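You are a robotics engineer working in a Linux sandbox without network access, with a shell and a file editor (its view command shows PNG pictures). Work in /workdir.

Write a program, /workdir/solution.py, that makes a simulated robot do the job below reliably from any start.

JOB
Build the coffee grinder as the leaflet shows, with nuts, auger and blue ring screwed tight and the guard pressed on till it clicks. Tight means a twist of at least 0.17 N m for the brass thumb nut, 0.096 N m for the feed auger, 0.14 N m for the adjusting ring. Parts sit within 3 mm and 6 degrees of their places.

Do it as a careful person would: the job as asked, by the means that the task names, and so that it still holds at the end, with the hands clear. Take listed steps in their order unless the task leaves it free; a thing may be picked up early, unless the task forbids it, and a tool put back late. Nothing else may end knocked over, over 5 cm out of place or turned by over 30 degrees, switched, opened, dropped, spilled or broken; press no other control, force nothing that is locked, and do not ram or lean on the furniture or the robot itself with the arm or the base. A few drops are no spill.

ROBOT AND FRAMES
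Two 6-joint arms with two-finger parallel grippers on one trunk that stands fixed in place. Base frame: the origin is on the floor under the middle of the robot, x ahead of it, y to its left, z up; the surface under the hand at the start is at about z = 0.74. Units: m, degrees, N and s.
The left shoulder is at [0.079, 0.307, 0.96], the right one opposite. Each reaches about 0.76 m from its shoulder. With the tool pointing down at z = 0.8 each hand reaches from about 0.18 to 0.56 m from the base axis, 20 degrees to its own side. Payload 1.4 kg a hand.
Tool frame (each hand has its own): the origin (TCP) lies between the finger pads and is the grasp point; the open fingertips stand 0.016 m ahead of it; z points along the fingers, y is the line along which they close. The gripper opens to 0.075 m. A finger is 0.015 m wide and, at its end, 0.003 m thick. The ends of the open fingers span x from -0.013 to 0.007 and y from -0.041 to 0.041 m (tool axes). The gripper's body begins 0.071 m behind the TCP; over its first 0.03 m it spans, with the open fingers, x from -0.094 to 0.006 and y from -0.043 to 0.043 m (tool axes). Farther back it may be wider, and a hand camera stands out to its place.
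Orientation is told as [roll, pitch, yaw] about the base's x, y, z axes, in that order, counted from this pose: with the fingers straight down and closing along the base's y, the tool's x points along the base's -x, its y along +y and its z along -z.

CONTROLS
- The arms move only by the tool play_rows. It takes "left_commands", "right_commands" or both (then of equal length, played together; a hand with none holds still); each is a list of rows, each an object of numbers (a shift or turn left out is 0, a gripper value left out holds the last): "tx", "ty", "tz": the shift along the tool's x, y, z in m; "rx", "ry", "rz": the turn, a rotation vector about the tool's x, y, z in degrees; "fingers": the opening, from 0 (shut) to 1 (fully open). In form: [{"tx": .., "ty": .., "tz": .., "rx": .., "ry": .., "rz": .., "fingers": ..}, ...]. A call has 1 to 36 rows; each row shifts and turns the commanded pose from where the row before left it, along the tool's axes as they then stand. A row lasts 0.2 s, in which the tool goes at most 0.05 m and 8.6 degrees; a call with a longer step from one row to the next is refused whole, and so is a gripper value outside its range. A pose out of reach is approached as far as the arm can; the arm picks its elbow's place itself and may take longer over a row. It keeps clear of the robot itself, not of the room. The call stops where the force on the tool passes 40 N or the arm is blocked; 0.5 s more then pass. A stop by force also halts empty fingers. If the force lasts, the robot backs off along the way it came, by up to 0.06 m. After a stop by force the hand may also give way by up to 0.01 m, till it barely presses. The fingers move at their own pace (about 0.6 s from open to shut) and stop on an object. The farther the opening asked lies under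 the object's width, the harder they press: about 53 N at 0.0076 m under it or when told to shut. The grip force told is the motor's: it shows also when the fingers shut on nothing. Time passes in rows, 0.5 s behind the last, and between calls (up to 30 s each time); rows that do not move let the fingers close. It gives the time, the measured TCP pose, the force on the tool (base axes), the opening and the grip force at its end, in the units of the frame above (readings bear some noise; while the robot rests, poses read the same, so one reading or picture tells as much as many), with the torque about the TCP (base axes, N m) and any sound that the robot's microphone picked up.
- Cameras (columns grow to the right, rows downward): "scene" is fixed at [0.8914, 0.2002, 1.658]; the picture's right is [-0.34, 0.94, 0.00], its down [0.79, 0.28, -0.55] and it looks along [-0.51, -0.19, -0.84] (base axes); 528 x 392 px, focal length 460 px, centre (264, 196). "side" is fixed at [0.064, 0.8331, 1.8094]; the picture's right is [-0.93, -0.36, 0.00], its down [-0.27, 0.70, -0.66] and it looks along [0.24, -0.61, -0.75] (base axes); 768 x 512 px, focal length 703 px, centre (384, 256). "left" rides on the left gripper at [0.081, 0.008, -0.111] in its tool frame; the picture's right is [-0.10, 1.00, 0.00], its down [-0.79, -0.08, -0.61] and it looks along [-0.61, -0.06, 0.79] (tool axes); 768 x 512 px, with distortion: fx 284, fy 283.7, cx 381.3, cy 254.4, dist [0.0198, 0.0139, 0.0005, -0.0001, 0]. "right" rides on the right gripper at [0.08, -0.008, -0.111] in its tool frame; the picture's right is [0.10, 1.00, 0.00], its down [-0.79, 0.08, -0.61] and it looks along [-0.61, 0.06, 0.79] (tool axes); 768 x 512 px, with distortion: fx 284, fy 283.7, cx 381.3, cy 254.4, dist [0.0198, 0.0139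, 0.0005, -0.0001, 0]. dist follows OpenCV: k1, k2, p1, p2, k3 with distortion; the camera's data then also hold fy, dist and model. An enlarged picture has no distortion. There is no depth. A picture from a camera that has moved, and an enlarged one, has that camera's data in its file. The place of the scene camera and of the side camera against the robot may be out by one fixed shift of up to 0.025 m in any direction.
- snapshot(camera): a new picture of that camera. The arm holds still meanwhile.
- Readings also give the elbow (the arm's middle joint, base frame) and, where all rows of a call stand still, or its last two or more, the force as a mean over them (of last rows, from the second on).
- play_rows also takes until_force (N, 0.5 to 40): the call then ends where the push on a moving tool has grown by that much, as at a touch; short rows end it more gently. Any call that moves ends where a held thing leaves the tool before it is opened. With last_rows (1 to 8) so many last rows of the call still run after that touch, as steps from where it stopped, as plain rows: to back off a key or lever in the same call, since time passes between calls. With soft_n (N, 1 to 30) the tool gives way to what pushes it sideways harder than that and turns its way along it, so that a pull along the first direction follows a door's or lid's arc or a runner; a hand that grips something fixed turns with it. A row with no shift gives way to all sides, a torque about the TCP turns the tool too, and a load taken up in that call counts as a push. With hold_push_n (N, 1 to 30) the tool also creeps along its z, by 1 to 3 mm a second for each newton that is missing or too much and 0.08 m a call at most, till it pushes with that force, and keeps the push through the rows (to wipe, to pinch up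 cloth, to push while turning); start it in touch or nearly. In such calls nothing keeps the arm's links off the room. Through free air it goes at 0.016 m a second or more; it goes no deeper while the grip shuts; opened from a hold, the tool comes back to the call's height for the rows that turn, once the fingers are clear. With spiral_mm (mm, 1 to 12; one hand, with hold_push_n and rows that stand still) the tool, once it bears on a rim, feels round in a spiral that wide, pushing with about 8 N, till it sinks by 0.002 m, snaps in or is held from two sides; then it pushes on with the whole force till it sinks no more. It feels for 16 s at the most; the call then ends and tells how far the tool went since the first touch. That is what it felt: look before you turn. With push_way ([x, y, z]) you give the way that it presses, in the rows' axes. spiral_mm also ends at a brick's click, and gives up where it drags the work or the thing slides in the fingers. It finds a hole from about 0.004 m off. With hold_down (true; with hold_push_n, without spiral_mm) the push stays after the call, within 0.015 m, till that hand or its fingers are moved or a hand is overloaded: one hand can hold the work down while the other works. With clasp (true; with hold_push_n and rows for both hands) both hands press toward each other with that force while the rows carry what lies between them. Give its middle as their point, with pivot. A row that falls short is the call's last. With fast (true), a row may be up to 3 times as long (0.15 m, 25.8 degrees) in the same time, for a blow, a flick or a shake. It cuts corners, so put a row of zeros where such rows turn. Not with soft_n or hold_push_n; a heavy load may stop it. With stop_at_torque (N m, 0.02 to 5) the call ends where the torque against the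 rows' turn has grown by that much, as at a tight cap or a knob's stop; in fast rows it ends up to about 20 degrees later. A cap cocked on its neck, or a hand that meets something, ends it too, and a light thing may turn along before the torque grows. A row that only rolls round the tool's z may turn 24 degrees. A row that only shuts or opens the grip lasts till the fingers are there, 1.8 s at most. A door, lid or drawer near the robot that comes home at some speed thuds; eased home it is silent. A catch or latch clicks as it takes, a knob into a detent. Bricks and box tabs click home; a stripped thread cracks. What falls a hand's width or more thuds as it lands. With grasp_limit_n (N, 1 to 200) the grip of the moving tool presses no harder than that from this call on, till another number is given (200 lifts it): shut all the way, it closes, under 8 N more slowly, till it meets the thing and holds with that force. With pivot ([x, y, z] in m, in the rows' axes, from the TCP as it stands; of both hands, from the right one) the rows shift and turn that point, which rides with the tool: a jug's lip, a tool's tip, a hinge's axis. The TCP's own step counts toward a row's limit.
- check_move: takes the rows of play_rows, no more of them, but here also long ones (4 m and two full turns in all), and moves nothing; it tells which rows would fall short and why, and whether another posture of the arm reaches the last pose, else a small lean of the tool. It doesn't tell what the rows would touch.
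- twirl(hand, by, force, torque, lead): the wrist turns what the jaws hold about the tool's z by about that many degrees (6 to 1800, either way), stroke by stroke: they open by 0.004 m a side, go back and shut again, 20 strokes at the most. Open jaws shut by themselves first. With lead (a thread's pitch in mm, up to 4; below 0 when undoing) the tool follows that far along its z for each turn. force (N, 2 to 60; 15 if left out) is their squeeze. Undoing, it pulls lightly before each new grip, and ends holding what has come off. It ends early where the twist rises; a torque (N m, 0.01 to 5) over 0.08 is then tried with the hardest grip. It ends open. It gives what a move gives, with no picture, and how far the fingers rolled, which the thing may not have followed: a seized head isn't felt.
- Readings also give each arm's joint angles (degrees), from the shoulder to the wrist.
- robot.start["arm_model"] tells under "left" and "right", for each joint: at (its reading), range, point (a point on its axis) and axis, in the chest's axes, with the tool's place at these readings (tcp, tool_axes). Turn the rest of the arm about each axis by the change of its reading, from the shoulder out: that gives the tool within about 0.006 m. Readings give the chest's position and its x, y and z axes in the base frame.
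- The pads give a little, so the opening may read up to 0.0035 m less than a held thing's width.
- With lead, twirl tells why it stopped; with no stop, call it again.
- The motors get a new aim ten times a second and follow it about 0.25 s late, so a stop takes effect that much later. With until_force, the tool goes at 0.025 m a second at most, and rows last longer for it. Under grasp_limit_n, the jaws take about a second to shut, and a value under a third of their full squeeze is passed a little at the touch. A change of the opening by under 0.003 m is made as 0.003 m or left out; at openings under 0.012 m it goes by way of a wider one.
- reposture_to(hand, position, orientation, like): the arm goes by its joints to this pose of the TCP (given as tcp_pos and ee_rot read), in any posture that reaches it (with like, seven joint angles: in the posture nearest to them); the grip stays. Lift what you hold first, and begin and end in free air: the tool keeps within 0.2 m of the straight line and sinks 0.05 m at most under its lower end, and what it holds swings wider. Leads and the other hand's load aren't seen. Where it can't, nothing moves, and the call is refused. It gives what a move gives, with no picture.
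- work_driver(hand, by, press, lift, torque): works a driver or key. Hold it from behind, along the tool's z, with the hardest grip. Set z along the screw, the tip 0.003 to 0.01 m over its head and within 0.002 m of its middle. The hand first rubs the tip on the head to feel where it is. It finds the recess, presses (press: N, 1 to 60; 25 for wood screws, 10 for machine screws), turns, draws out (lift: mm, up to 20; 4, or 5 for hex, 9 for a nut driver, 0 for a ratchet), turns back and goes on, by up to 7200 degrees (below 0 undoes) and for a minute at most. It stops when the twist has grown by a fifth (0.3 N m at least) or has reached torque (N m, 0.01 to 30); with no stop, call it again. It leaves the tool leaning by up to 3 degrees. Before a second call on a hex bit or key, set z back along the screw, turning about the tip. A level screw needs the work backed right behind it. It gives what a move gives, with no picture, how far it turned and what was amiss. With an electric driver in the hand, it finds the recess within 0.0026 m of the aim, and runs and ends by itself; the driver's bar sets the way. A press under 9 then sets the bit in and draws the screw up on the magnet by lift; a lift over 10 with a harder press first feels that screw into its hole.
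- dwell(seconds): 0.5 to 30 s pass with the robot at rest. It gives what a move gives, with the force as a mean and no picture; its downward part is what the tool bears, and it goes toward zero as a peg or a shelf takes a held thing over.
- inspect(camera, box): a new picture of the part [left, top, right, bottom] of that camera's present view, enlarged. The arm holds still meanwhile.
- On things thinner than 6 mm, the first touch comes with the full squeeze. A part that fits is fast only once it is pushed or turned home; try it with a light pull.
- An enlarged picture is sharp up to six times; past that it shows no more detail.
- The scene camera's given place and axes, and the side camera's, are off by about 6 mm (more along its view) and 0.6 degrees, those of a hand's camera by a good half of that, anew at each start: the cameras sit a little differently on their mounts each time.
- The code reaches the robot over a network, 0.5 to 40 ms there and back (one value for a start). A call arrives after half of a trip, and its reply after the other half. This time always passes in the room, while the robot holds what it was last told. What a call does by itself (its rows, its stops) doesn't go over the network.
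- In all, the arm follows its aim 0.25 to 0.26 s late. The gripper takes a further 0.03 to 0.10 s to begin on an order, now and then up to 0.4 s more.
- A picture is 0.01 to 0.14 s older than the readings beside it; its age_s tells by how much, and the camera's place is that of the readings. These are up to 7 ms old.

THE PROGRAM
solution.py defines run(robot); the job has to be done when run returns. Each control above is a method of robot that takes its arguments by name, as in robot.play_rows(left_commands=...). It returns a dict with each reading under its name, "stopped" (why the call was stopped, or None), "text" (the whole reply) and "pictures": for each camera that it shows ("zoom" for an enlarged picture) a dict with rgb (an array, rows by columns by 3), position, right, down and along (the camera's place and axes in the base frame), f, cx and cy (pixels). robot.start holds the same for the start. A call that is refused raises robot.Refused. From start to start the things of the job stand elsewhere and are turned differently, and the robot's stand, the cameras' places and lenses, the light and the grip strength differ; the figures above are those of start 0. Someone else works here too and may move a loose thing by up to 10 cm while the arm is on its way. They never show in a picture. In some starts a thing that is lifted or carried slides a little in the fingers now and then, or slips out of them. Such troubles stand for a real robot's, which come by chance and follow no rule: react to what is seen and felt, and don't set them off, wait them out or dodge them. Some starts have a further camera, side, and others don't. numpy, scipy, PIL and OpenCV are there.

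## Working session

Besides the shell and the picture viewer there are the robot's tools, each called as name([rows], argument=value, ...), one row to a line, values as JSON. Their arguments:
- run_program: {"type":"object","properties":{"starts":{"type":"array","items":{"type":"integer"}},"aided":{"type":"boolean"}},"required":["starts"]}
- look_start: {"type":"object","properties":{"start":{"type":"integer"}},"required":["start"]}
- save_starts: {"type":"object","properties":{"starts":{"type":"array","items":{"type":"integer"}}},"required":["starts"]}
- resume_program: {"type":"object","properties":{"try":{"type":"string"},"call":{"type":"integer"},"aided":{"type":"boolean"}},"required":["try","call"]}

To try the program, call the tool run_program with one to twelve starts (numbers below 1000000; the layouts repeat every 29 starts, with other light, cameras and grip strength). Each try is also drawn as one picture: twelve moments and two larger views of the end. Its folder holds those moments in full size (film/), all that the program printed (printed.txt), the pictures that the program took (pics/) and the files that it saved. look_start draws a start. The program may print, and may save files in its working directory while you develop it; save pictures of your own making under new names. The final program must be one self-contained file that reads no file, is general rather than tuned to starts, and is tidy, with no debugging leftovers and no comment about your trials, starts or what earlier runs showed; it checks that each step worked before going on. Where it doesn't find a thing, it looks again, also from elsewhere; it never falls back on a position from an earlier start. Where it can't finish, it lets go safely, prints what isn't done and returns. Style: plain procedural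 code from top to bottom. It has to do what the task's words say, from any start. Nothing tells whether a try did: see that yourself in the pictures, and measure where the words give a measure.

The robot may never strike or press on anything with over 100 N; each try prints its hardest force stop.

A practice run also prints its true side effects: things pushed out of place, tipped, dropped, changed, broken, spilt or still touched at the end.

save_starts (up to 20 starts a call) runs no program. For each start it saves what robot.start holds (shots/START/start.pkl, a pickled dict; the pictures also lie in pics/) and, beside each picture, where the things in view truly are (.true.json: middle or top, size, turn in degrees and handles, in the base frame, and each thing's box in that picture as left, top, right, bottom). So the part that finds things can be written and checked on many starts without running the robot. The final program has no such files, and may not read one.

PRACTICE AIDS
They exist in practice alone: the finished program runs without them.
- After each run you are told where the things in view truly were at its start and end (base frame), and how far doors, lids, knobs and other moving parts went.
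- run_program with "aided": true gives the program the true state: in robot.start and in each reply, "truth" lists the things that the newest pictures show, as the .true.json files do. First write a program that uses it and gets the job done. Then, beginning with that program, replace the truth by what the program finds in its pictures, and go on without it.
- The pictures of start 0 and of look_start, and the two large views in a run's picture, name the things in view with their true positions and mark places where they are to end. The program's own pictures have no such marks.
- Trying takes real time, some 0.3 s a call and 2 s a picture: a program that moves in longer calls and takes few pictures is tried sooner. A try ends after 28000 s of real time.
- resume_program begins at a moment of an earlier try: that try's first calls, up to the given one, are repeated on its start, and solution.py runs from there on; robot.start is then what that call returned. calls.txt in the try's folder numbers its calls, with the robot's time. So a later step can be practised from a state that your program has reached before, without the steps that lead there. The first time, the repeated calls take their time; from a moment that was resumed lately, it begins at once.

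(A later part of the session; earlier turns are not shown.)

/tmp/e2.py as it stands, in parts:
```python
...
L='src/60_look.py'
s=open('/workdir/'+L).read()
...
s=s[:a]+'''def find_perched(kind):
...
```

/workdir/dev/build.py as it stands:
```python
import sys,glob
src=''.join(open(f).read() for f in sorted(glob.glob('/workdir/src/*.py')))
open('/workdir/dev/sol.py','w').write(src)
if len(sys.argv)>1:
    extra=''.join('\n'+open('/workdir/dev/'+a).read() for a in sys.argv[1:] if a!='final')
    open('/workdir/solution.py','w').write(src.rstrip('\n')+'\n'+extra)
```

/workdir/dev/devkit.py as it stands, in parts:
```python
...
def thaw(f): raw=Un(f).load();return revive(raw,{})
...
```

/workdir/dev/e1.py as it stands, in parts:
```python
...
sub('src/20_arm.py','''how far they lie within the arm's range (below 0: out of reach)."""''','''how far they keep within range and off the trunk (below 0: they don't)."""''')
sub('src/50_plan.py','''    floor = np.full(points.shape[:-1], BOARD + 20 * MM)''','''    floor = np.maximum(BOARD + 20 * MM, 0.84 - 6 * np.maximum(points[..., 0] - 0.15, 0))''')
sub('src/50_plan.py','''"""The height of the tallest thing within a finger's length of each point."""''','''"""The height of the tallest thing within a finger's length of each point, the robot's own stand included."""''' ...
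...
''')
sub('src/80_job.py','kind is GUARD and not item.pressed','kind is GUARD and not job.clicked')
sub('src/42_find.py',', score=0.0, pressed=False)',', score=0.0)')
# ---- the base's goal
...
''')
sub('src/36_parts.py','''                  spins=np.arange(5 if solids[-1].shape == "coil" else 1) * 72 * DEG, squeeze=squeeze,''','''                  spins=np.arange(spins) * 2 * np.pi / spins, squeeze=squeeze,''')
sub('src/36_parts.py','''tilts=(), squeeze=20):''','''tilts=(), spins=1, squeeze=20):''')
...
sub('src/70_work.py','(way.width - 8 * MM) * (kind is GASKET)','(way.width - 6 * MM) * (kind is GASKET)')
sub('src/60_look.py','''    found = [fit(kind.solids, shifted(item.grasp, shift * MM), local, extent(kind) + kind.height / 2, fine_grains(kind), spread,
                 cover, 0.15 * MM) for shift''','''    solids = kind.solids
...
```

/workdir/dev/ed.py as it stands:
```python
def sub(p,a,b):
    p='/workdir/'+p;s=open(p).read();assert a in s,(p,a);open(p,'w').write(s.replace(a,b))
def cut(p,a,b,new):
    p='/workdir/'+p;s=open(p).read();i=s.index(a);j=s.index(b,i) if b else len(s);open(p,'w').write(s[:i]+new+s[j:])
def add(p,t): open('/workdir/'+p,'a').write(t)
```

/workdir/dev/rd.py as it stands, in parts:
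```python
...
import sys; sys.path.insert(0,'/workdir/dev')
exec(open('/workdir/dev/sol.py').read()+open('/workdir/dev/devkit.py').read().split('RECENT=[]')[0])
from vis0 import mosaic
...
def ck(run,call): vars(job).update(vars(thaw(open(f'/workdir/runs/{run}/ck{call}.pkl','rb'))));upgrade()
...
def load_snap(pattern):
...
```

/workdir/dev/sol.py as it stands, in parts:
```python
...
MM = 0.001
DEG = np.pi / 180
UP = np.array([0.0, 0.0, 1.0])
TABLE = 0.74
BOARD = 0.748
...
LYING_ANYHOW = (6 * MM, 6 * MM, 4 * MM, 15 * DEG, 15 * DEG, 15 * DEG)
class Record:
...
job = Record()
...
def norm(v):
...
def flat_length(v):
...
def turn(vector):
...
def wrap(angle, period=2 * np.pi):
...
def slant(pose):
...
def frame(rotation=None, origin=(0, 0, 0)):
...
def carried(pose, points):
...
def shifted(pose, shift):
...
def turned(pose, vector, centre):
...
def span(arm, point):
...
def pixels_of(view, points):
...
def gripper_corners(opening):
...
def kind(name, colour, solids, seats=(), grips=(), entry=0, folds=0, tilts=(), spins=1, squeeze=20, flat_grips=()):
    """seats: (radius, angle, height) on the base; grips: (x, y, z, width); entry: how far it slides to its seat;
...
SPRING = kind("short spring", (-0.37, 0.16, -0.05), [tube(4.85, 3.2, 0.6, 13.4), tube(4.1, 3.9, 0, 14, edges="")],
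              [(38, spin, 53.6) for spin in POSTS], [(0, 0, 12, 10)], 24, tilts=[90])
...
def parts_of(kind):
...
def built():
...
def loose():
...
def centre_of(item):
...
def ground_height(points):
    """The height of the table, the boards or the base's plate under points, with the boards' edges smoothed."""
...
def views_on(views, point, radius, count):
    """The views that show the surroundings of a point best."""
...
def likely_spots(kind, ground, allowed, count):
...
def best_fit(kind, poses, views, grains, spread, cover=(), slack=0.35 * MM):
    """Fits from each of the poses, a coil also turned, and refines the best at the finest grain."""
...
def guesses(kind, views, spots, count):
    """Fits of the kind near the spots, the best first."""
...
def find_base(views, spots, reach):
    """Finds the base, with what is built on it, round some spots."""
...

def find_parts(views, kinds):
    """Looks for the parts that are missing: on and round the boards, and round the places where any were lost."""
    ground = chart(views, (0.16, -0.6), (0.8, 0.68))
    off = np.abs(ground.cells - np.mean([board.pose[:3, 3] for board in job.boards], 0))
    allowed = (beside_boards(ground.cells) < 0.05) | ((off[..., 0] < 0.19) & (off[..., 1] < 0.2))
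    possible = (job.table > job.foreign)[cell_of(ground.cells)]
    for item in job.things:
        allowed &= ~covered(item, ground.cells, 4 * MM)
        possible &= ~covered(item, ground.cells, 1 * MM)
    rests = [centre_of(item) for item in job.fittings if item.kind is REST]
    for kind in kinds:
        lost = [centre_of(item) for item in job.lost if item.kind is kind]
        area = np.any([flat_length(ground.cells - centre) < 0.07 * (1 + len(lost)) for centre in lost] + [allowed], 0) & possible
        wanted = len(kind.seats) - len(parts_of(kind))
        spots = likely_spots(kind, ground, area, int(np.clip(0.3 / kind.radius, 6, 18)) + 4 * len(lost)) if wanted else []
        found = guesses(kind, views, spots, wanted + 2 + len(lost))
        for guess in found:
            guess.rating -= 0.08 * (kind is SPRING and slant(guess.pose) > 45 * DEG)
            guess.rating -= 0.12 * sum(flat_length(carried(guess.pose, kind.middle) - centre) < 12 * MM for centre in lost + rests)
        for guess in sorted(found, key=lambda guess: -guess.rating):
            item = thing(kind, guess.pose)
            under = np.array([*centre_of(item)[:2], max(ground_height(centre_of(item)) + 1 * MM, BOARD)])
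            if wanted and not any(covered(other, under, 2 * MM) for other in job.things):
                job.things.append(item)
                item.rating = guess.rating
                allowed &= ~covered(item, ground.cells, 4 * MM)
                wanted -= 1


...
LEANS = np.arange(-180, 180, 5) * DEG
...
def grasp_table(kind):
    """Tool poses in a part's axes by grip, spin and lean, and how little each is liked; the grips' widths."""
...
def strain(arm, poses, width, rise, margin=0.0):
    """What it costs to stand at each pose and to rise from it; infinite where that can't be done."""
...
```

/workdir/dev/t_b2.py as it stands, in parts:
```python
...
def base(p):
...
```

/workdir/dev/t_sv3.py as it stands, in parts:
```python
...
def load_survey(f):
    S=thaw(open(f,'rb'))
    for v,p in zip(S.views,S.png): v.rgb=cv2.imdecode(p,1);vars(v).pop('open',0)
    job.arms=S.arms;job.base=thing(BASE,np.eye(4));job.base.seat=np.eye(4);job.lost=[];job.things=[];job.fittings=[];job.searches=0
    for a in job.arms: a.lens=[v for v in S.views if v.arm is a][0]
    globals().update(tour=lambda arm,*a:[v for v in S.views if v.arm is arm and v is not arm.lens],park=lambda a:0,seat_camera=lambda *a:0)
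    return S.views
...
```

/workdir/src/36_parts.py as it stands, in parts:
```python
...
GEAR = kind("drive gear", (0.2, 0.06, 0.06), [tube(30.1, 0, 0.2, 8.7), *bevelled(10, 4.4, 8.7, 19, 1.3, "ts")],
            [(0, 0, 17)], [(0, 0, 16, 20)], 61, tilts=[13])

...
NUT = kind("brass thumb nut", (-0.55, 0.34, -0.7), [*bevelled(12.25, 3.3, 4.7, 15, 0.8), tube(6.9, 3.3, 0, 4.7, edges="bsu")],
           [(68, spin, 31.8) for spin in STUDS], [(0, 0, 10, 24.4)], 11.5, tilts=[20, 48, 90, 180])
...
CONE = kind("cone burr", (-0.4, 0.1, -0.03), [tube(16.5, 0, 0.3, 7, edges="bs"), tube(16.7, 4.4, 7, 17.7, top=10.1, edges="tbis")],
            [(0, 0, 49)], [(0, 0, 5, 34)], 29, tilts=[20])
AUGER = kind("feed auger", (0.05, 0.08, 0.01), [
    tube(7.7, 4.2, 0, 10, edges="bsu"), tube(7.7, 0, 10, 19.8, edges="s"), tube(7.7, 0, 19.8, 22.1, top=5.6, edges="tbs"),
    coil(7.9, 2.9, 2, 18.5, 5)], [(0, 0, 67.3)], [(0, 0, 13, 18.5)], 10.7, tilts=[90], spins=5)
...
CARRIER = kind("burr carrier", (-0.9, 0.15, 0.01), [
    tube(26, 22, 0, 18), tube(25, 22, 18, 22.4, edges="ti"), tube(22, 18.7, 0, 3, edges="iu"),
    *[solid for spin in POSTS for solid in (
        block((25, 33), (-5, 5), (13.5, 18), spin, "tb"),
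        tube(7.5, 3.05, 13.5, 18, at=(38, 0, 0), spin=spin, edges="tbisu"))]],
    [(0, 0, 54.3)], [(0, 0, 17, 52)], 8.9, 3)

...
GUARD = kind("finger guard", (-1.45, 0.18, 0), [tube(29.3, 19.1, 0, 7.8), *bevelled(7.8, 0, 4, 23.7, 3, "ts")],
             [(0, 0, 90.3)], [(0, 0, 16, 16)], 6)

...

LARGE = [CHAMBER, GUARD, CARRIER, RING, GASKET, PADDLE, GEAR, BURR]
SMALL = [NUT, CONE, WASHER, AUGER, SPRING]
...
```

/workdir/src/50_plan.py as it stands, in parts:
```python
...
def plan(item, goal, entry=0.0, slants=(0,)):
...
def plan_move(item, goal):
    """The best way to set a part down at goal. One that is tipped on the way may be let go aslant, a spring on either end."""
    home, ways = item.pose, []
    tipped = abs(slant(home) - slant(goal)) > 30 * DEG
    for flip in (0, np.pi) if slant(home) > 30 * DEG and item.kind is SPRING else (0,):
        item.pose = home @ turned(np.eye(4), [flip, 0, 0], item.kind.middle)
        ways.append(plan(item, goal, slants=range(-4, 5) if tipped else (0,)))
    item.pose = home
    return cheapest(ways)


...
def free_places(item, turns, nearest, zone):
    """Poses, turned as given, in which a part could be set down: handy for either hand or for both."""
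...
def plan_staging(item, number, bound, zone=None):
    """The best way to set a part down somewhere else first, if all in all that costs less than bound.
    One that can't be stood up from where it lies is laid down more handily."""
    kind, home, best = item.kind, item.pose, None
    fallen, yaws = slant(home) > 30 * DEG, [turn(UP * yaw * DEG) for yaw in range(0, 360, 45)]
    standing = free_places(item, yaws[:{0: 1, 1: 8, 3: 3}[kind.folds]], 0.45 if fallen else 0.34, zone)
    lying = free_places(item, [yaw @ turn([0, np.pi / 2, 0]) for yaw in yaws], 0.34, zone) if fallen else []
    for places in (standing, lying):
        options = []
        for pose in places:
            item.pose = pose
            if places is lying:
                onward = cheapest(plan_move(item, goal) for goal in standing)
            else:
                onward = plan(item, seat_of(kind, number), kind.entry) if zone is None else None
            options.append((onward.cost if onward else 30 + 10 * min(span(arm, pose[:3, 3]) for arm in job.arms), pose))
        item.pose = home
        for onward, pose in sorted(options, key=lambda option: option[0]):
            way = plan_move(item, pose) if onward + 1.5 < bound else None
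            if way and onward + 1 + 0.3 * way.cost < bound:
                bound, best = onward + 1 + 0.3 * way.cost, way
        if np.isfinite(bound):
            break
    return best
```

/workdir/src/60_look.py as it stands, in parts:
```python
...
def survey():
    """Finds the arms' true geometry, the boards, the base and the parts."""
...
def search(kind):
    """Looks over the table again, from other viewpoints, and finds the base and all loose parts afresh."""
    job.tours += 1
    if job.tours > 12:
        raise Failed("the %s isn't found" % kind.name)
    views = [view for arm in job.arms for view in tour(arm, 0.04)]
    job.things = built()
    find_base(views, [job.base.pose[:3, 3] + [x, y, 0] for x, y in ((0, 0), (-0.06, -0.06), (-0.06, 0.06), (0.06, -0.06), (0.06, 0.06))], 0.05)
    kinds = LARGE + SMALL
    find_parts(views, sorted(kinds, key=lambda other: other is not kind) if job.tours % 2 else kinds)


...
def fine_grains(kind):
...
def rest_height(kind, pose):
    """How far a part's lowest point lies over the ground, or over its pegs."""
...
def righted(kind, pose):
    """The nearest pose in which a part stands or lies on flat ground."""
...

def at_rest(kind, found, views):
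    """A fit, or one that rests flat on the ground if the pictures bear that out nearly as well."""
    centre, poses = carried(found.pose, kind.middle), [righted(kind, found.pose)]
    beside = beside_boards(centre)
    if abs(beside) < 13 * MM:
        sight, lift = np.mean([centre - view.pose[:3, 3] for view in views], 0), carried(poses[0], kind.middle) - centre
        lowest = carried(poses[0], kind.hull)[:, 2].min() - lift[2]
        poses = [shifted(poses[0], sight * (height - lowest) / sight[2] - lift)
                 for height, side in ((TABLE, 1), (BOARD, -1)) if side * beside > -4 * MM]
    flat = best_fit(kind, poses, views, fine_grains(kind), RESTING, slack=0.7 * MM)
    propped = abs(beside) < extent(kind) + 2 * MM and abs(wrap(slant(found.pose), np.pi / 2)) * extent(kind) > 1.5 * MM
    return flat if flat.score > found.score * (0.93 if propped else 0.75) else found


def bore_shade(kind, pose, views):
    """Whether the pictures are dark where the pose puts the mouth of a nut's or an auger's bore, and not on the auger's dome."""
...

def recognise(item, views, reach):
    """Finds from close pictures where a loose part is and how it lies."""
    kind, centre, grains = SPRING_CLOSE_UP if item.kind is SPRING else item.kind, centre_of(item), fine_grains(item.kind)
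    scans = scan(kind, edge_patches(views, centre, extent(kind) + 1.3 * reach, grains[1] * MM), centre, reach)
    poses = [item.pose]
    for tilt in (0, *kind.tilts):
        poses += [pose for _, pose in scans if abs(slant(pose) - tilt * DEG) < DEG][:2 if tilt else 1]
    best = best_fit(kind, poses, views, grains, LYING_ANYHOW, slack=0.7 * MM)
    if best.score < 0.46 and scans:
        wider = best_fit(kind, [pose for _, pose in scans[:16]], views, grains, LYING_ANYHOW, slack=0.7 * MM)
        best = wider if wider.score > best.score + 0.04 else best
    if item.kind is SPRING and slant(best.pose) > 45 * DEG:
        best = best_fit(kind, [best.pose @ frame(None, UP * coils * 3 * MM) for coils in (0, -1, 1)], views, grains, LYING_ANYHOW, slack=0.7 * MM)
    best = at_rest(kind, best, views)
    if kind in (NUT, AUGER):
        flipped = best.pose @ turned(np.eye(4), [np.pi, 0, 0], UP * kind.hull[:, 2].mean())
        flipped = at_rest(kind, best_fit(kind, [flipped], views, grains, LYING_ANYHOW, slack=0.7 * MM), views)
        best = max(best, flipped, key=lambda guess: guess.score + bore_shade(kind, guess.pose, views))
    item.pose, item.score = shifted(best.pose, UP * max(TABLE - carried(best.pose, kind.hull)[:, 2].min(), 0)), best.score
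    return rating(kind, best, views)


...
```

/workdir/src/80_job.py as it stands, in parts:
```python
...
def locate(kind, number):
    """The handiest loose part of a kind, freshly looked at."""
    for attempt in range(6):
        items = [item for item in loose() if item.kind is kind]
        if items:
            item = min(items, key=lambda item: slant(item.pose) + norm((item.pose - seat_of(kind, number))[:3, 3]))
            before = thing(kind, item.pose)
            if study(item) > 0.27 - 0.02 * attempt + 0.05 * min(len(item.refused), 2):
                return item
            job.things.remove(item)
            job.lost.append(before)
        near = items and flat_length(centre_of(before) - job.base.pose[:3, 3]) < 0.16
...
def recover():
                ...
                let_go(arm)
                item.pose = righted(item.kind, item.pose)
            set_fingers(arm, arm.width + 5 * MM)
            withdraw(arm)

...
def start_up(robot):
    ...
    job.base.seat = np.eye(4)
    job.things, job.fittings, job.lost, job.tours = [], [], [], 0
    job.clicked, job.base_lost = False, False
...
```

```bash
cd /workdir/dev; python3 - <<'E'
from ed import *
sub('src/80_job.py','0.05 * min(len(item.refused), 2)','0.04 * min(len(item.refused), 2)')
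E
python3 build.py >/dev/null; for d in ../runs/033_*; do grep -E "^46 .*grinder base \[" $d/log.txt | tr ';' '\n' | grep -E "spring|nut|auger" | sed -E 's/ ?(short|brass thumb|feed) //; s/\[.*\]//' | tr '\n' ' '; echo " ${d##*start}"; done;  grep -E "^46 .*grinder base \[" ../runs/033_start252/log.txt | tr ';' '\n' | grep spring; python3 t_sv3.py 033_start252; cat > t_sv4.py <<'E'
exec(open('t_sv3.py').read().split("if __name__")[0])
vars(job).update(vars(thaw(open('/workdir/dev/cache/sv_033_start252.pkl','rb'))))
V=job.views
S=thaw(open(glob.glob('/workdir/runs/033_start252/survey*.pkl')[0],'rb'))
for v,p in zip(V,S.png): v.rgb=cv2.imdecode(p,1)
ims=[]
for c in ([0.355,-0.002,0.745],[0.285,-0.158,0.755]):
    row=[]
    for v in views_on(V,np.array(c),0.005,4):
        x,y=np.int32(pixels_of(v,np.array(c)));row.append(cv2.resize(cv2.getRectSubPix(v.rgb,(70,70),(int(x),int(y))),(280,280),interpolation=cv2.INTER_CUBIC))
    ims.append(np.hstack(row))
cv2.imwrite('/workdir/pics/v.png',np.vstack(ims)[...,::-1])
E
rm -f ../pics/v.png; python3 t_sv4.py
```

```text
nut  t3 r0.61 nut  t2 r0.56 auger  t6 r0.36 spring  t0 r0.59 spring  t5 r0.56 spring  t2 r0.55  232
nut  t0 r0.75 nut  t17 r0.53 auger  t7 r0.35 spring  t3 r0.58 spring  t3 r0.52 spring  t1 r0.51  238
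nut  t2 r0.69 nut  t2 r0.67 auger  t1 r0.50 spring  t0 r0.63 spring  t1 r0.60 spring  t1 r0.54  243
nut  t42 r0.57 nut  t90 r0.49 auger  t4 r0.51 spring  t2 r0.52 spring  t1 r0.47 spring  t2 r0.45  245
nut  t23 r0.44 nut  t44 r0.29 auger  t0 r0.55 spring  t3 r0.54 spring  t2 r0.49 spring  t6 r0.45  248
nut  t0 r0.66 nut  t18 r0.53 auger  t1 r0.50 spring  t0 r0.71 spring  t7 r0.55 spring  t0 r0.48  249
nut  t1 r0.73 nut  t56 r0.66 auger  t1 r0.46 spring  t5 r0.66 spring  t1 r0.61 spring  t1 r0.61  250
nut  t14 r0.69 nut  t3 r0.67 auger  t0 r0.55 spring  t3 r0.61 spring  t6 r0.52 spring  t1 r0.51  252
nut  t2 r0.55 nut  t0 r0.53 auger  t4 r0.48 spring  t4 r0.52 spring  t3 r0.47 spring  t99 r0.41  254
nut  t1 r0.68 nut  t1 r0.53 auger  t0 r0.53 spring  t1 r0.56 spring  t5 r0.52 spring  t3 r0.52  255
nut  t2 r0.61 nut  t4 r0.49 auger  t1 r0.51 spring  t2 r0.61 spring  t5 r0.54 spring  t2 r0.51  258
nut  t1 r0.63 nut  t2 r0.58 auger  t1 r0.47 spring  t2 r0.67 spring  t1 r0.54 spring  t6 r0.51  259
 short spring [ 565 -291  754] t3 r0.61
 short spring [ 540 -356  755] t6 r0.52
 short spring [ 288 -155  753] t1 r0.51Traceback (most recent call last):
  File "/workdir/dev/t_sv3.py", line 24, in <module>
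    V=load_survey(f);t=time.time();survey();report(int(f.split('start')[1].split('/')[0]),'%.0fs'%(time.time()-t))
                                   ~~~~~~^^
  File "<string>", line 1622, in survey
AttributeError: 'Record' object has no attribute 'tours'
Traceback (most recent call last):
  File "/workdir/dev/t_sv4.py", line 2, in <module>
    vars(job).update(vars(thaw(open('/workdir/dev/cache/sv_033_start252.pkl','rb'))))
                               ~~~~^^^^^^^^^^^^^^^^^^^^^^^^^^^^^^^^^^^^^^^^^^^^^^^
FileNotFoundError: [Errno 2] No such file or directory: '/workdir/dev/cache/sv_033_start252.pkl'
```

View /workdir/pics/v.png

```text
The path /workdir/pics/v.png does not exist. Please provide a valid path.
```

```bash
cd /workdir; for d in runs/03[13]_*; do grep SEARCH $d/log.txt | head -2 | while read l; do echo -n "${d##*start} $(echo "$l" | cut -d' ' -f1,5,6): "; echo "$l" | tr ';' '\n' | grep -E "spring \[" | sed -E 's/.*spring (\[[^]]*\].*)/\1/; s/ +/ /g' | tr '\n' ' '; echo; done; done | cut -c1-170 | grep '\['
```

```text
148 356 brass thumb: [ 368 -409 744] t90 r0.53 [ 549 -381 754] t2 r0.49 [ 364 -164 745] t96 r0.46 
148 651 cone burr: [ 550 -383 754] t6 r0.52 [ 367 -409 744] t98 r0.42 [ 361 -165 745] t87 r0.41 
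182 634 feed auger: [ 292 -237 755] t1 r0.62 [ 344 -273 755] t1 r0.60 [ 501 -337 754] t4 r0.58 
184 227 brass thumb: [ 454 -263 753] t3 r0.62 [ 694 -364 755] t3 r0.50 [ 404 -317 746] t3 r0.50 
202 162 drive gear: [ 353 -131 754] t4 r0.48 [ 371 -303 753] t3 r0.42 [314 -31 743] t91 r0.25 
202 209 drive gear: [ 353 -132 755] t4 r0.57 [ 370 -304 754] t3 r0.49 [507 555 744] t93 r0.24 
232 715 short spring: [ 400 -361 754] t4 r0.63 [ 414 -315 755] t2 r0.59 [ 602 -262 754] t2 r0.40 
238 214 brass thumb: [ 421 -247 754] t1 r0.57 [ 374 -349 746] t1 r0.57 [ 368 -382 745] t7 r0.48 
250 811 feed auger: [ 449 -267 755] t2 r0.64 [ 429 -354 755] t0 r0.61 [ 395 -309 743] t102 r0.38 
250 892 feed auger: [ 392 -308 747] t0 r0.67 [ 449 -267 755] t0 r0.64 [ 429 -354 755] t0 r0.57 
252 156 grinding chamber: [ 564 -291 756] t2 r0.53 [355 -2 758] t3 r0.47 [ 541 -357 755] t2 r0.47 
259 150 drive gear: [ 426 -242 756] t3 r0.56 [ 449 -324 755] t4 r0.53 [ 412 -189 755] t5 r0.47 
```

```bash
cd /workdir/dev; python3 - <<'E'
from ed import *
sub('src/42_find.py','''def find_parts(views, kinds):
    """Looks for the parts that are missing: on and round the boards, and round the places where any were lost."""''',
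'''def find_parts(views, kinds, former=()):
    """Looks for the parts that are missing: where they last lay, on and round the boards, and round the places where any were lost."""''')
sub('src/42_find.py','''        spots = likely_spots(kind, ground, area, int(np.clip(0.3 / kind.radius, 6, 18)) + 4 * len(lost)) if wanted else []
        found = guesses(kind, views, spots, wanted + 2 + len(lost))
''','''        known = [centre_of(item) - kind.middle for item in former if item.kind is kind]
        spots = known + [spot for spot in likely_spots(kind, ground, area, int(np.clip(0.3 / kind.radius, 6, 18)) + 4 * len(lost))
                         if all(flat_length(spot - place) > 5 * MM for place in known)]
        found = guesses(kind, views, spots, wanted + 2 + len(lost)) if wanted else []
''')
sub('src/60_look.py','''    job.things = built()
    find_base(''','''    former, job.things = loose(), built()
    find_base(''')
sub('src/60_look.py','''if job.tours % 2 else kinds)''','''if job.tours % 2 else kinds, former)''')
sub('dev/t_sv3.py','job.searches=0','job.tours=0')
E
python3 build.py >/dev/null; grep -n "^def search" -A14 sol.py; cat > t_se.py <<'E'
from rd import *
import re
# replays a recorded search from its pictures
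run,c0,first,kn=sys.argv[1],int(sys.argv[2]),int(sys.argv[3]),sys.argv[4]
print(sorted(os.path.basename(f) for f in glob.glob(f'/workdir/runs/{run}/ck*')))
E
python3 t_se.py 033_start252 0 0 x; python3 t_sv3.py 033_start252; cat > t_se.py <<'E'
exec(open('t_sv3.py').read().split("if __name__")[0])
V=load_survey(glob.glob('/workdir/runs/033_start252/survey*.pkl')[0]);survey()
a=[(i.kind.name,centre_of(i)) for i in loose()]
t=time.time();job.random=np.random.default_rng(0);search(SPRING);print(time.time()-t,len(a),len(loose()),[round(min(norm(centre_of(i)-c) for n,c in a if n==i.kind.name)/MM,1) for i in loose()])
E
python3 t_se.py
```

```text
1629:def search(kind):
1630-    """Looks over the table again, from other viewpoints, and finds the base and all loose parts afresh."""
1631-    job.tours += 1
1632-    if job.tours > 12:
1633-        raise Failed("the %s isn't found" % kind.name)
1634-    views = [view for arm in job.arms for view in tour(arm, 0.04)]
1635-    former, job.things = loose(), built()
1636-    find_base(views, [job.base.pose[:3, 3] + [x, y, 0] for x, y in ((0, 0), (-0.06, -0.06), (-0.06, 0.06), (0.06, -0.06), (0.06, 0.06))], 0.05)
1637-    kinds = LARGE + SMALL
1638-    find_parts(views, sorted(kinds, key=lambda other: other is not kind) if job.tours % 2 else kinds, former)
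1639-
1640-
1641-def ball(centre, radius):
1642-    return centre + unit(np.random.default_rng(0).normal(size=(60, 3))) * radius
1643-
['ck212.pkl', 'ck359.pkl', 'ck46.pkl', 'ck553.pkl', 'ck581.pkl', 'ck609.pkl', 'ck640.pkl', 'ck71.pkl', 'ck732.pkl', 'ck783.pkl', 'ck816.pkl', 'ck98.pkl']
252 46s 17 springs [0.6031 0.542  0.4873] 
19.194320917129517 16 16 [0.2, 0.1, 0.3, 0.2, 0.4, 0.2, 0.4, 0.0, 0.2, 0.8, 0.3, 0.3, 0.3, 0.2, 1.2, 0.3]
```

```bash
cd /workdir/dev; cp -r ../src /tmp/src_034a; python3 - <<'E'
from ed import *
sub('src/36_parts.py','[(0, 0, 17)], [(0, 0, 16, 20)], 61','[(0, 0, 17)], [(0, 0, 16, 20), (0, 0, 4.5, 60.2)], 61')
sub('src/36_parts.py','[(0, 0, 90.3)], [(0, 0, 16, 16)], 6)','[(0, 0, 90.3)], [(0, 0, 16, 16), (0, 0, 4, 58.6)], 6)')
sub('src/60_look.py','''def at_rest(kind, found, views):''','''def let_down(kind, pose, views, height):
    """The pose moved along the line of sight until the part's lowest point is at that height."""
    sight = np.mean([carried(pose, kind.middle) - view.pose[:3, 3] for view in views], 0)
    return shifted(pose, sight * (height - carried(pose, kind.hull)[:, 2].min()) / sight[2])


def at_rest(kind, found, views):''')
sub('src/60_look.py','''        sight, lift = np.mean([centre - view.pose[:3, 3] for view in views], 0), carried(poses[0], kind.middle) - centre
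        lowest = carried(poses[0], kind.hull)[:, 2].min() - lift[2]
        poses = [shifted(poses[0], sight * (height - lowest) / sight[2] - lift)
                 for height, side in ((TABLE, 1), (BOARD, -1)) if side * beside > -4 * MM]
''','''        pose = shifted(poses[0], centre - carried(poses[0], kind.middle))
        poses = [let_down(kind, pose, views, height) for height, side in ((TABLE, 1), (BOARD, -1)) if side * beside > -4 * MM]
''')
sub('src/60_look.py','''def recognise(item, views, reach):''','''def overturned(kind, found, views):
    """A fit of the part the other way up, resting on the ground."""
    pose = found.pose @ turned(np.eye(4), [np.pi, 0, 0], UP * kind.hull[:, 2].mean())
    if kind not in (NUT, AUGER):
        pose = let_down(kind, pose, views, ground_height(pose[:3, 3]))
    return at_rest(kind, best_fit(kind, [pose], views, fine_grains(kind), LYING_ANYHOW, slack=0.7 * MM), views)


def recognise(item, views, reach):''')
sub('src/60_look.py','''        flipped = best.pose @ turned(np.eye(4), [np.pi, 0, 0], UP * kind.hull[:, 2].mean())
        flipped = at_rest(kind, best_fit(kind, [flipped], views, grains, LYING_ANYHOW, slack=0.7 * MM), views)
        best = max(best, flipped, key=lambda guess: guess.score + bore_shade(kind, guess.pose, views))
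''','''        best = max(best, overturned(kind, best, views), key=lambda guess: guess.score + bore_shade(kind, guess.pose, views))
''')
E
python3 build.py >/dev/null; cat > t_fl.py <<'E'
from rd import *
import re
def go(f):
    S=load_snap(f[14:-4]);it=S.item;r=recognise(it,S.views,8*MM);k=it.kind
    o=overturned(k,Record(pose=it.pose),S.views)
    print(f.split('/')[3][4:],f.split('/')[-1][:4],k.name.split()[-1],'up %.2f t%d h%.1f  over %.2f t%d h%.1f'%(it.score,slant(it.pose)/DEG,rest_height(k,it.pose)/MM,o.score,slant(o.pose)/DEG,rest_height(k,o.pose)/MM),flush=True)
if sys.argv[1]=='0':
    for f in sorted(glob.glob('/workdir/runs/033_start259/ov/1*_study_*.pkl')+glob.glob('/workdir/runs/032_start20[7]/ov/*_study_*wheel.pkl')+glob.glob('/workdir/runs/032_start210/ov/*_study_*wheel.pkl')): go(f)
else:
    for n in ('gear','wheel','guard','coneburr','ingring','carrier'):
        for f in sorted(glob.glob('/workdir/runs/033_*/ov/*_study_*%s.pkl'%n))[:7 if n in('gear','wheel','guard') else 4]: go(f)
E
(python3 t_fl.py 0 > /tmp/a0 2>&1 & python3 t_fl.py 1 > /tmp/a1 2>&1; wait); cat /tmp/a0 /tmp/a1
```

```text
start207 334_ wheel up 0.85 t0 h1.6  over 0.84 t179 h3.1
start207 354_ wheel up 0.25 t0 h0.0  over 0.19 t179 h-0.6
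start210 292_ wheel up 0.83 t0 h0.9  over 0.81 t179 h2.3
start210 312_ wheel up 0.19 t0 h-0.6  over 0.19 t179 h-0.6
start210 327_ wheel up 0.71 t0 h1.4  over 0.70 t179 h-3.9
start210 338_ wheel up 0.74 t0 h1.3  over 0.71 t179 h-3.9
start210 377_ wheel up 0.27 t9 h20.2  over 0.18 t179 h0.1
start259 154_ gear up 0.46 t0 h6.1  over 0.70 t179 h0.3
start259 168_ gear up 0.46 t0 h4.4  over 0.69 t179 h-1.0
start232 050_ gear up 0.70 t11 h0.7  over 0.28 t179 h-3.7
start232 099_ gear up 0.67 t0 h0.6  over 0.30 t179 h-0.7
start238 101_ gear up 0.67 t0 h-0.7  over 0.74 t179 h-10.8
start243 129_ gear up 0.68 t0 h-0.5  over 0.28 t179 h-1.4
start245 050_ gear up 0.72 t15 h1.4  over 0.29 t179 h-8.3
start248 077_ gear up 0.71 t0 h0.5  over 0.28 t179 h-0.2
start249 050_ gear up 0.71 t0 h1.0  over 0.71 t179 h-9.5
start232 470_ wheel up 0.84 t0 h1.5  over 0.84 t179 h2.9
start238 546_ wheel up 0.85 t0 h0.2  over 0.83 t179 h1.7
start243 535_ wheel up 0.83 t0 h0.2  over 0.82 t179 h1.6
start245 526_ wheel up 0.82 t0 h1.7  over 0.81 t179 h3.1
start248 562_ wheel up 0.83 t0 h0.7  over 0.82 t179 h2.1
start249 515_ wheel up 0.85 t0 h1.3  over 0.83 t179 h2.7
start250 678_ wheel up 0.84 t0 h1.5  over 0.82 t179 h2.8
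start232 1013 guard up 0.76 t0 h0.1  over 0.32 t177 h-6.1
start238 1108 guard up 0.78 t0 h0.4  over 0.29 t174 h-6.0
start243 992_ guard up 0.76 t0 h-0.1  over 0.26 t179 h0.4
start248 1112 guard up 0.74 t0 h-0.4  over 0.23 t179 h-1.0
start249 1106 guard up 0.73 t0 h0.3  over 0.34 t177 h-5.6
start250 2082 guard up 0.73 t0 h0.2  over 0.20 t179 h-0.5
start254 1542 guard up 0.68 t0 h0.7  over 0.23 t179 h-1.0
start232 496_ burr up 0.50 t0 h0.7  over 0.25 t173 h-5.4
start238 583_ burr up 0.49 t17 h0.0  over 0.30 t179 h-4.3
start243 563_ burr up 0.53 t21 h0.0  over 0.32 t157 h1.1
start245 555_ burr up 0.53 t0 h1.9  over 0.29 t174 h-5.7
start232 892_ ring up 0.76 t0 h0.0  over 0.69 t179 h0.4
start238 1003 ring up 0.75 t0 h-0.6  over 0.69 t179 h-0.4
start243 863_ ring up 0.76 t0 h-0.5  over 0.70 t179 h-0.2
start248 1004 ring up 0.72 t0 h-0.9  over 0.69 t179 h-0.4
start232 829_ carrier up 0.71 t0 h-1.0  over 0.26 t179 h-0.2
start238 944_ carrier up 0.73 t0 h-0.7  over 0.29 t179 h-0.5
start243 799_ carrier up 0.69 t0 h-1.3  over 0.26 t179 h-1.9
start248 846_ carrier up 0.68 t0 h-0.9  over 0.30 t179 h-1.5
```

```bash
cd /workdir/dev; python3 - <<'E'
from ed import *
sub('src/36_parts.py','[(0, 0, 54.3)], [(0, 0, 17, 52)], 8.9, 3)','[(0, 0, 54.3)], [(0, 0, 17, 52), (0, 0, 6, 52)], 8.9, 3)')
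sub('src/36_parts.py','''LARGE = [''','''OVERTURNING = [GEAR, CONE, CARRIER, GUARD]
LARGE = [''')
sub('src/60_look.py','turned(np.eye(4), [np.pi, 0, 0], UP * kind.hull[:, 2].mean())\n    if kind not in (NUT, AUGER):','turned(np.eye(4), [0, np.pi, 0], UP * kind.hull[:, 2].mean())\n    if kind in OVERTURNING:')
sub('src/60_look.py','''key=lambda guess: guess.score + bore_shade(kind, guess.pose, views))
''','''key=lambda guess: guess.score + bore_shade(kind, guess.pose, views))
    elif kind in OVERTURNING and kind in job.fallen and best.score < 0.56:
        best = max(best, overturned(kind, best, views), key=lambda guess: guess.score + 0.12 * guess.pose[2, 2] / 2)
''')
sub('src/80_job.py','job.things, job.fittings, job.lost, job.tours = [], [], [], 0','job.things, job.fittings, job.lost, job.fallen, job.tours = [], [], [], [], 0')
sub('src/80_job.py','''                item.pose = righted(item.kind, item.pose)
''','''                item.pose = righted(item.kind, item.pose)
                job.fallen.append(item.kind)
''')
sub('src/50_plan.py','''    """The best way to set a part down at goal. One that is tipped on the way may be let go aslant, a spring on either end."""
    home, ways = item.pose, []
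    tipped = abs(slant(home) - slant(goal)) > 30 * DEG
''','''    """The best way to set a part down at goal. One that is tipped on the way may be let go aslant, a spring on either end.
    One that lies upside down is turned past its tipping point, a little over the ground, and falls the rest of the way."""
    home, ways = item.pose, []
    if item.kind in OVERTURNING and slant(home) - slant(goal) > 100 * DEG:
        return plan(item, shifted(goal, UP * 45 * MM), slants=range(-14, 15))
    tipped = abs(slant(home) - slant(goal)) > 30 * DEG
''')
sub('src/50_plan.py','''    lying = free_places(item, [yaw @ turn([0, np.pi / 2, 0]) for yaw in yaws], 0.34, zone) if fallen else []''',
'''    tipped = [home[:3, :3]] if kind in OVERTURNING else [yaw @ turn([0, np.pi / 2, 0]) for yaw in yaws]
    lying = free_places(item, tipped, 0.34, zone) if fallen else []''')
E
grep -n "def upgrade" -A8 devkit.py; python3 build.py >/dev/null; cat > t_fp.py <<'E'
from rd import *
ck('033_start259',73);job.fallen=[GEAR]
S=load_snap('033_start259/ov/154_');it=S.item;print(recognise(it,S.views,8*MM),slant(it.pose)/DEG,centre_of(it))
def lean(p): return '%d/%d'%(np.degrees(np.arccos(-p[2,2]))*np.sign(-p[2,0]),np.degrees(np.arcsin(p[2,1])))
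def show(item):
    t=time.time();w=plan_staging(item,0,np.inf)
    if not w: print(item.kind.name,mm(centre_of(item)),'none %.0fs'%(time.time()-t));return
    end=w.place@w.grasp
    print(item.kind.name,mm(centre_of(item)),w.arm.name,'c%.0f'%w.cost,lean(w.pick),lean(w.place),'w%.0f'%(w.width/MM),'to',mm(end[:3,3]),'slant %.0f drop %.0f'%(slant(end)/DEG,(carried(end,item.kind.hull)[:,2].min()-ground_height(end[:3,3]))/MM),'%.0fs'%(time.time()-t),flush=True)
mm=lambda v: np.int32(np.rint(v/MM))
show(it)
home=it.pose
for kind in (GEAR,GUARD,CONE,CARRIER):
    item=parts_of(kind)[0];keep=item.pose
    for xy in ((0.46,0.165),(0.33,0.17),(0.3,-0.05),(0.56,-0.03)):
        if kind is not GEAR: it.pose=shifted(home,[0.2,0.3,0])
        item.pose=righted(kind,frame(turn([0,np.pi,0]),[*xy,0.76]));show(item)
    item.pose=keep
E
python3 t_fp.py
```

```text
47:def upgrade():
48-    for o,d in [(job,dict(tours=1,clicked=False,base_lost=False,clutter=np.zeros((0,3))))]+[(a,dict(push=np.zeros(3),width=0.0,wariness=0.0)) for a in job.arms]+[(i,dict(rating=0.5)) for i in job.things]:
49-        for k,v in d.items(): vars(o).setdefault(k,v)
50-    if hasattr(job,'fittings'): return
51-    job.boards.sort(key=lambda b:b.pose[1,3]);job.lost=[];job.tours=1;job.random=np.random.default_rng(1)
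52-    job.fittings=[thing(k,b.pose@frame(None,np.array([x,y,8])*MM)) for b,f in zip(job.boards,BOARD_FITTINGS) for k,x,y in f]
53-    for a in job.arms: a.lag=LAG.copy()
54-def restore(robot,run,call):
55-    vars(job).update(vars(thaw(open(f'/workdir/runs/{run}/ck{call}.pkl','rb'))));job.robot=Proxy(robot,call)
0.6935023973776995 179.63695238456626 [0.4666 0.1672 0.7498]
drive gear [467 167 750] left c4 4/0 4/0 w60 to [372 244 767] slant 180 drop 0 10s
drive gear [460 165 750] left c4 4/0 4/0 w60 to [372 244 767] slant 180 drop -0 9s
drive gear [330 170 750] left c4 4/0 4/0 w60 to [372 244 767] slant 180 drop -0 8s
drive gear [300 -50 750] left c3 4/0 4/0 w60 to [372 244 767] slant 180 drop -0 8s
drive gear [560 -30 750] right c5 25/0 25/0 w60 to [ 364 -148  767] slant 180 drop -0 7sTraceback (most recent call last):
  File "/workdir/dev/t_fp.py", line 17, in <module>
    item.pose=righted(kind,frame(turn([0,np.pi,0]),[*xy,0.76]));show(item)
                                                                ~~~~^^^^^^
  File "/workdir/dev/t_fp.py", line 6, in show
    t=time.time();w=plan_staging(item,0,np.inf)
                    ~~~~~~~~~~~~^^^^^^^^^^^^^^^
  File "<string>", line 1577, in plan_staging
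  File "<string>", line 1958, in seat_of
TypeError: 'NoneType' object is not subscriptable
```

```bash
cd /workdir/dev; cat > t_fq.py <<'E'
from rd import *
ck('033_start259',73);job.fallen=[GEAR]
S=load_snap('033_start259/ov/154_');it=S.item;arm=job.arms[1]
table,widths,dis=grasp_table(GEAR)
print(gripper_corners(0.069)[:10]/MM)
for xy in ((0.3,0.1),(0.36,0.1),(0.42,0.1),(0.48,0.1),(0.54,0.1)):
    p=righted(GEAR,frame(turn([0,np.pi,0]),[*xy,0.76]));o=[]
    for g in (4,7):
        c=strain(arm,p@table[g],widths[g],30*MM);L=wrap(LEANS[np.isfinite(c).any(0)]+np.pi,2*np.pi)/DEG;o.append((L.min().round(),L.max().round()) if len(L) else None)
    for lift in (45,60,75):
        q=frame(None,[*xy,0.74+lift*MM]);c=strain(arm,q@table[4],widths[4],20*MM,3*DEG);L=LEANS[np.isfinite(c).any(0)]/DEG;o.append((lift,L.min().round(),L.max().round()) if len(L) else None)
    print(xy,'span %.2f'%span(arm,np.array([*xy,0])),str(o).replace('np.float64',''))
E
python3 t_fq.py
```

```text
[[   6.5   36.5   15.5]
 [  -6.    36.5   15.5]
 [ -32.    41.5  -12. ]
 [ -71.    61.5  -55. ]
 [   7.    61.5  -55. ]
 [ -94.    48.   -55. ]
 [ -94.    48.  -100. ]
 [ 100.    22.   -95. ]
 [ 118.    15.  -115. ]
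 [  72.    22.   -90. ]]
(0.3, 0.1) span 0.31 [((-35.0), (45.0)), ((-40.0), (50.0)), (45, (-55.0), (60.0)), (60, (-60.0), (65.0)), (75, (-65.0), (65.0))]
(0.36, 0.1) span 0.36 [((-40.0), (50.0)), ((-45.0), (50.0)), (45, (-55.0), (60.0)), (60, (-60.0), (65.0)), (75, (-60.0), (65.0))]
(0.42, 0.1) span 0.41 [((-40.0), (50.0)), ((-45.0), (50.0)), (45, (-55.0), (60.0)), (60, (-60.0), (65.0)), (75, (-60.0), (65.0))]
(0.48, 0.1) span 0.47 [((-35.0), (45.0)), ((-40.0), (50.0)), (45, (-55.0), (60.0)), (60, (-55.0), (65.0)), (75, (-55.0), (65.0))]
(0.54, 0.1) span 0.52 [((-35.0), (45.0)), ((-35.0), (45.0)), (45, (-55.0), (60.0)), (60, (-55.0), (65.0)), (75, (-55.0), (65.0))]
```

```bash
cd /workdir/dev; python3 - <<'E'
from ed import *
sub('src/36_parts.py','[(0, 0, 54.3)], [(0, 0, 17, 52), (0, 0, 6, 52)], 8.9, 3)','[(0, 0, 54.3)], [(0, 0, 17, 52)], 8.9, 3)')
sub('src/36_parts.py','OVERTURNING = [GEAR, CONE, CARRIER, GUARD]','OVERTURNING = [GEAR, GUARD]')
sub('src/50_plan.py','return plan(item, shifted(goal, UP * 45 * MM), slants=range(-14, 15))','return plan(item, shifted(goal, UP * 60 * MM), slants=range(-14, 15))')
sub('dev/devkit.py','dict(tours=1,clicked','dict(tours=1,fallen=[],clicked')
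s=open('t_fp.py').read().replace("(GEAR,GUARD,CONE,CARRIER)","(GEAR,GUARD)").replace("def lean","seat_of=lambda k,n: job.base.pose@k.seats[n]\ndef lean").replace("((0.46,0.165),(0.33,0.17),(0.3,-0.05),(0.56,-0.03))","((0.33,0.17),(0.3,-0.05),(0.56,-0.03),(0.65,0.1))")
s=s.replace("item.pose=righted(kind,frame(turn([0,np.pi,0]),[*xy,0.76]));show(item)","item.pose=righted(kind,frame(turn([0,np.pi,0]),[*xy,0.76]));show(item)\n        if kind is GUARD: q=frame(turn([0,2.53,0]),[*xy,0.76]);item.pose=shifted(q,-UP*rest_height(kind,q));show(item)")
open('t_fp.py','w').write(s)
E
python3 build.py >/dev/null; python3 t_fp.py
```

```text
0.6935023973776995 179.63695238456626 [0.4666 0.1672 0.7498]
drive gear [467 167 750] left c4 4/0 4/0 w60 to [372 244 767] slant 180 drop 0 10s
drive gear [330 170 750] left c4 4/0 4/0 w60 to [372 244 767] slant 180 drop -0 9s
drive gear [300 -50 750] left c3 4/0 4/0 w60 to [372 244 767] slant 180 drop -0 6s
drive gear [560 -30 750] right c5 25/0 25/0 w60 to [ 364 -148  767] slant 180 drop -0 7s
drive gear [650 100 750] left c9 35/0 35/0 w60 to [388 268 767] slant 180 drop -0 8sTraceback (most recent call last):
  File "/workdir/dev/t_fp.py", line 18, in <module>
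    item.pose=righted(kind,frame(turn([0,np.pi,0]),[*xy,0.76]));show(item)
                                                                ~~~~^^^^^^
  File "/workdir/dev/t_fp.py", line 7, in show
    t=time.time();w=plan_staging(item,0,np.inf)
                    ~~~~~~~~~~~~^^^^^^^^^^^^^^^
  File "<string>", line 1577, in plan_staging
  File "<string>", line 1958, in seat_of
TypeError: 'NoneType' object is not subscriptable
```

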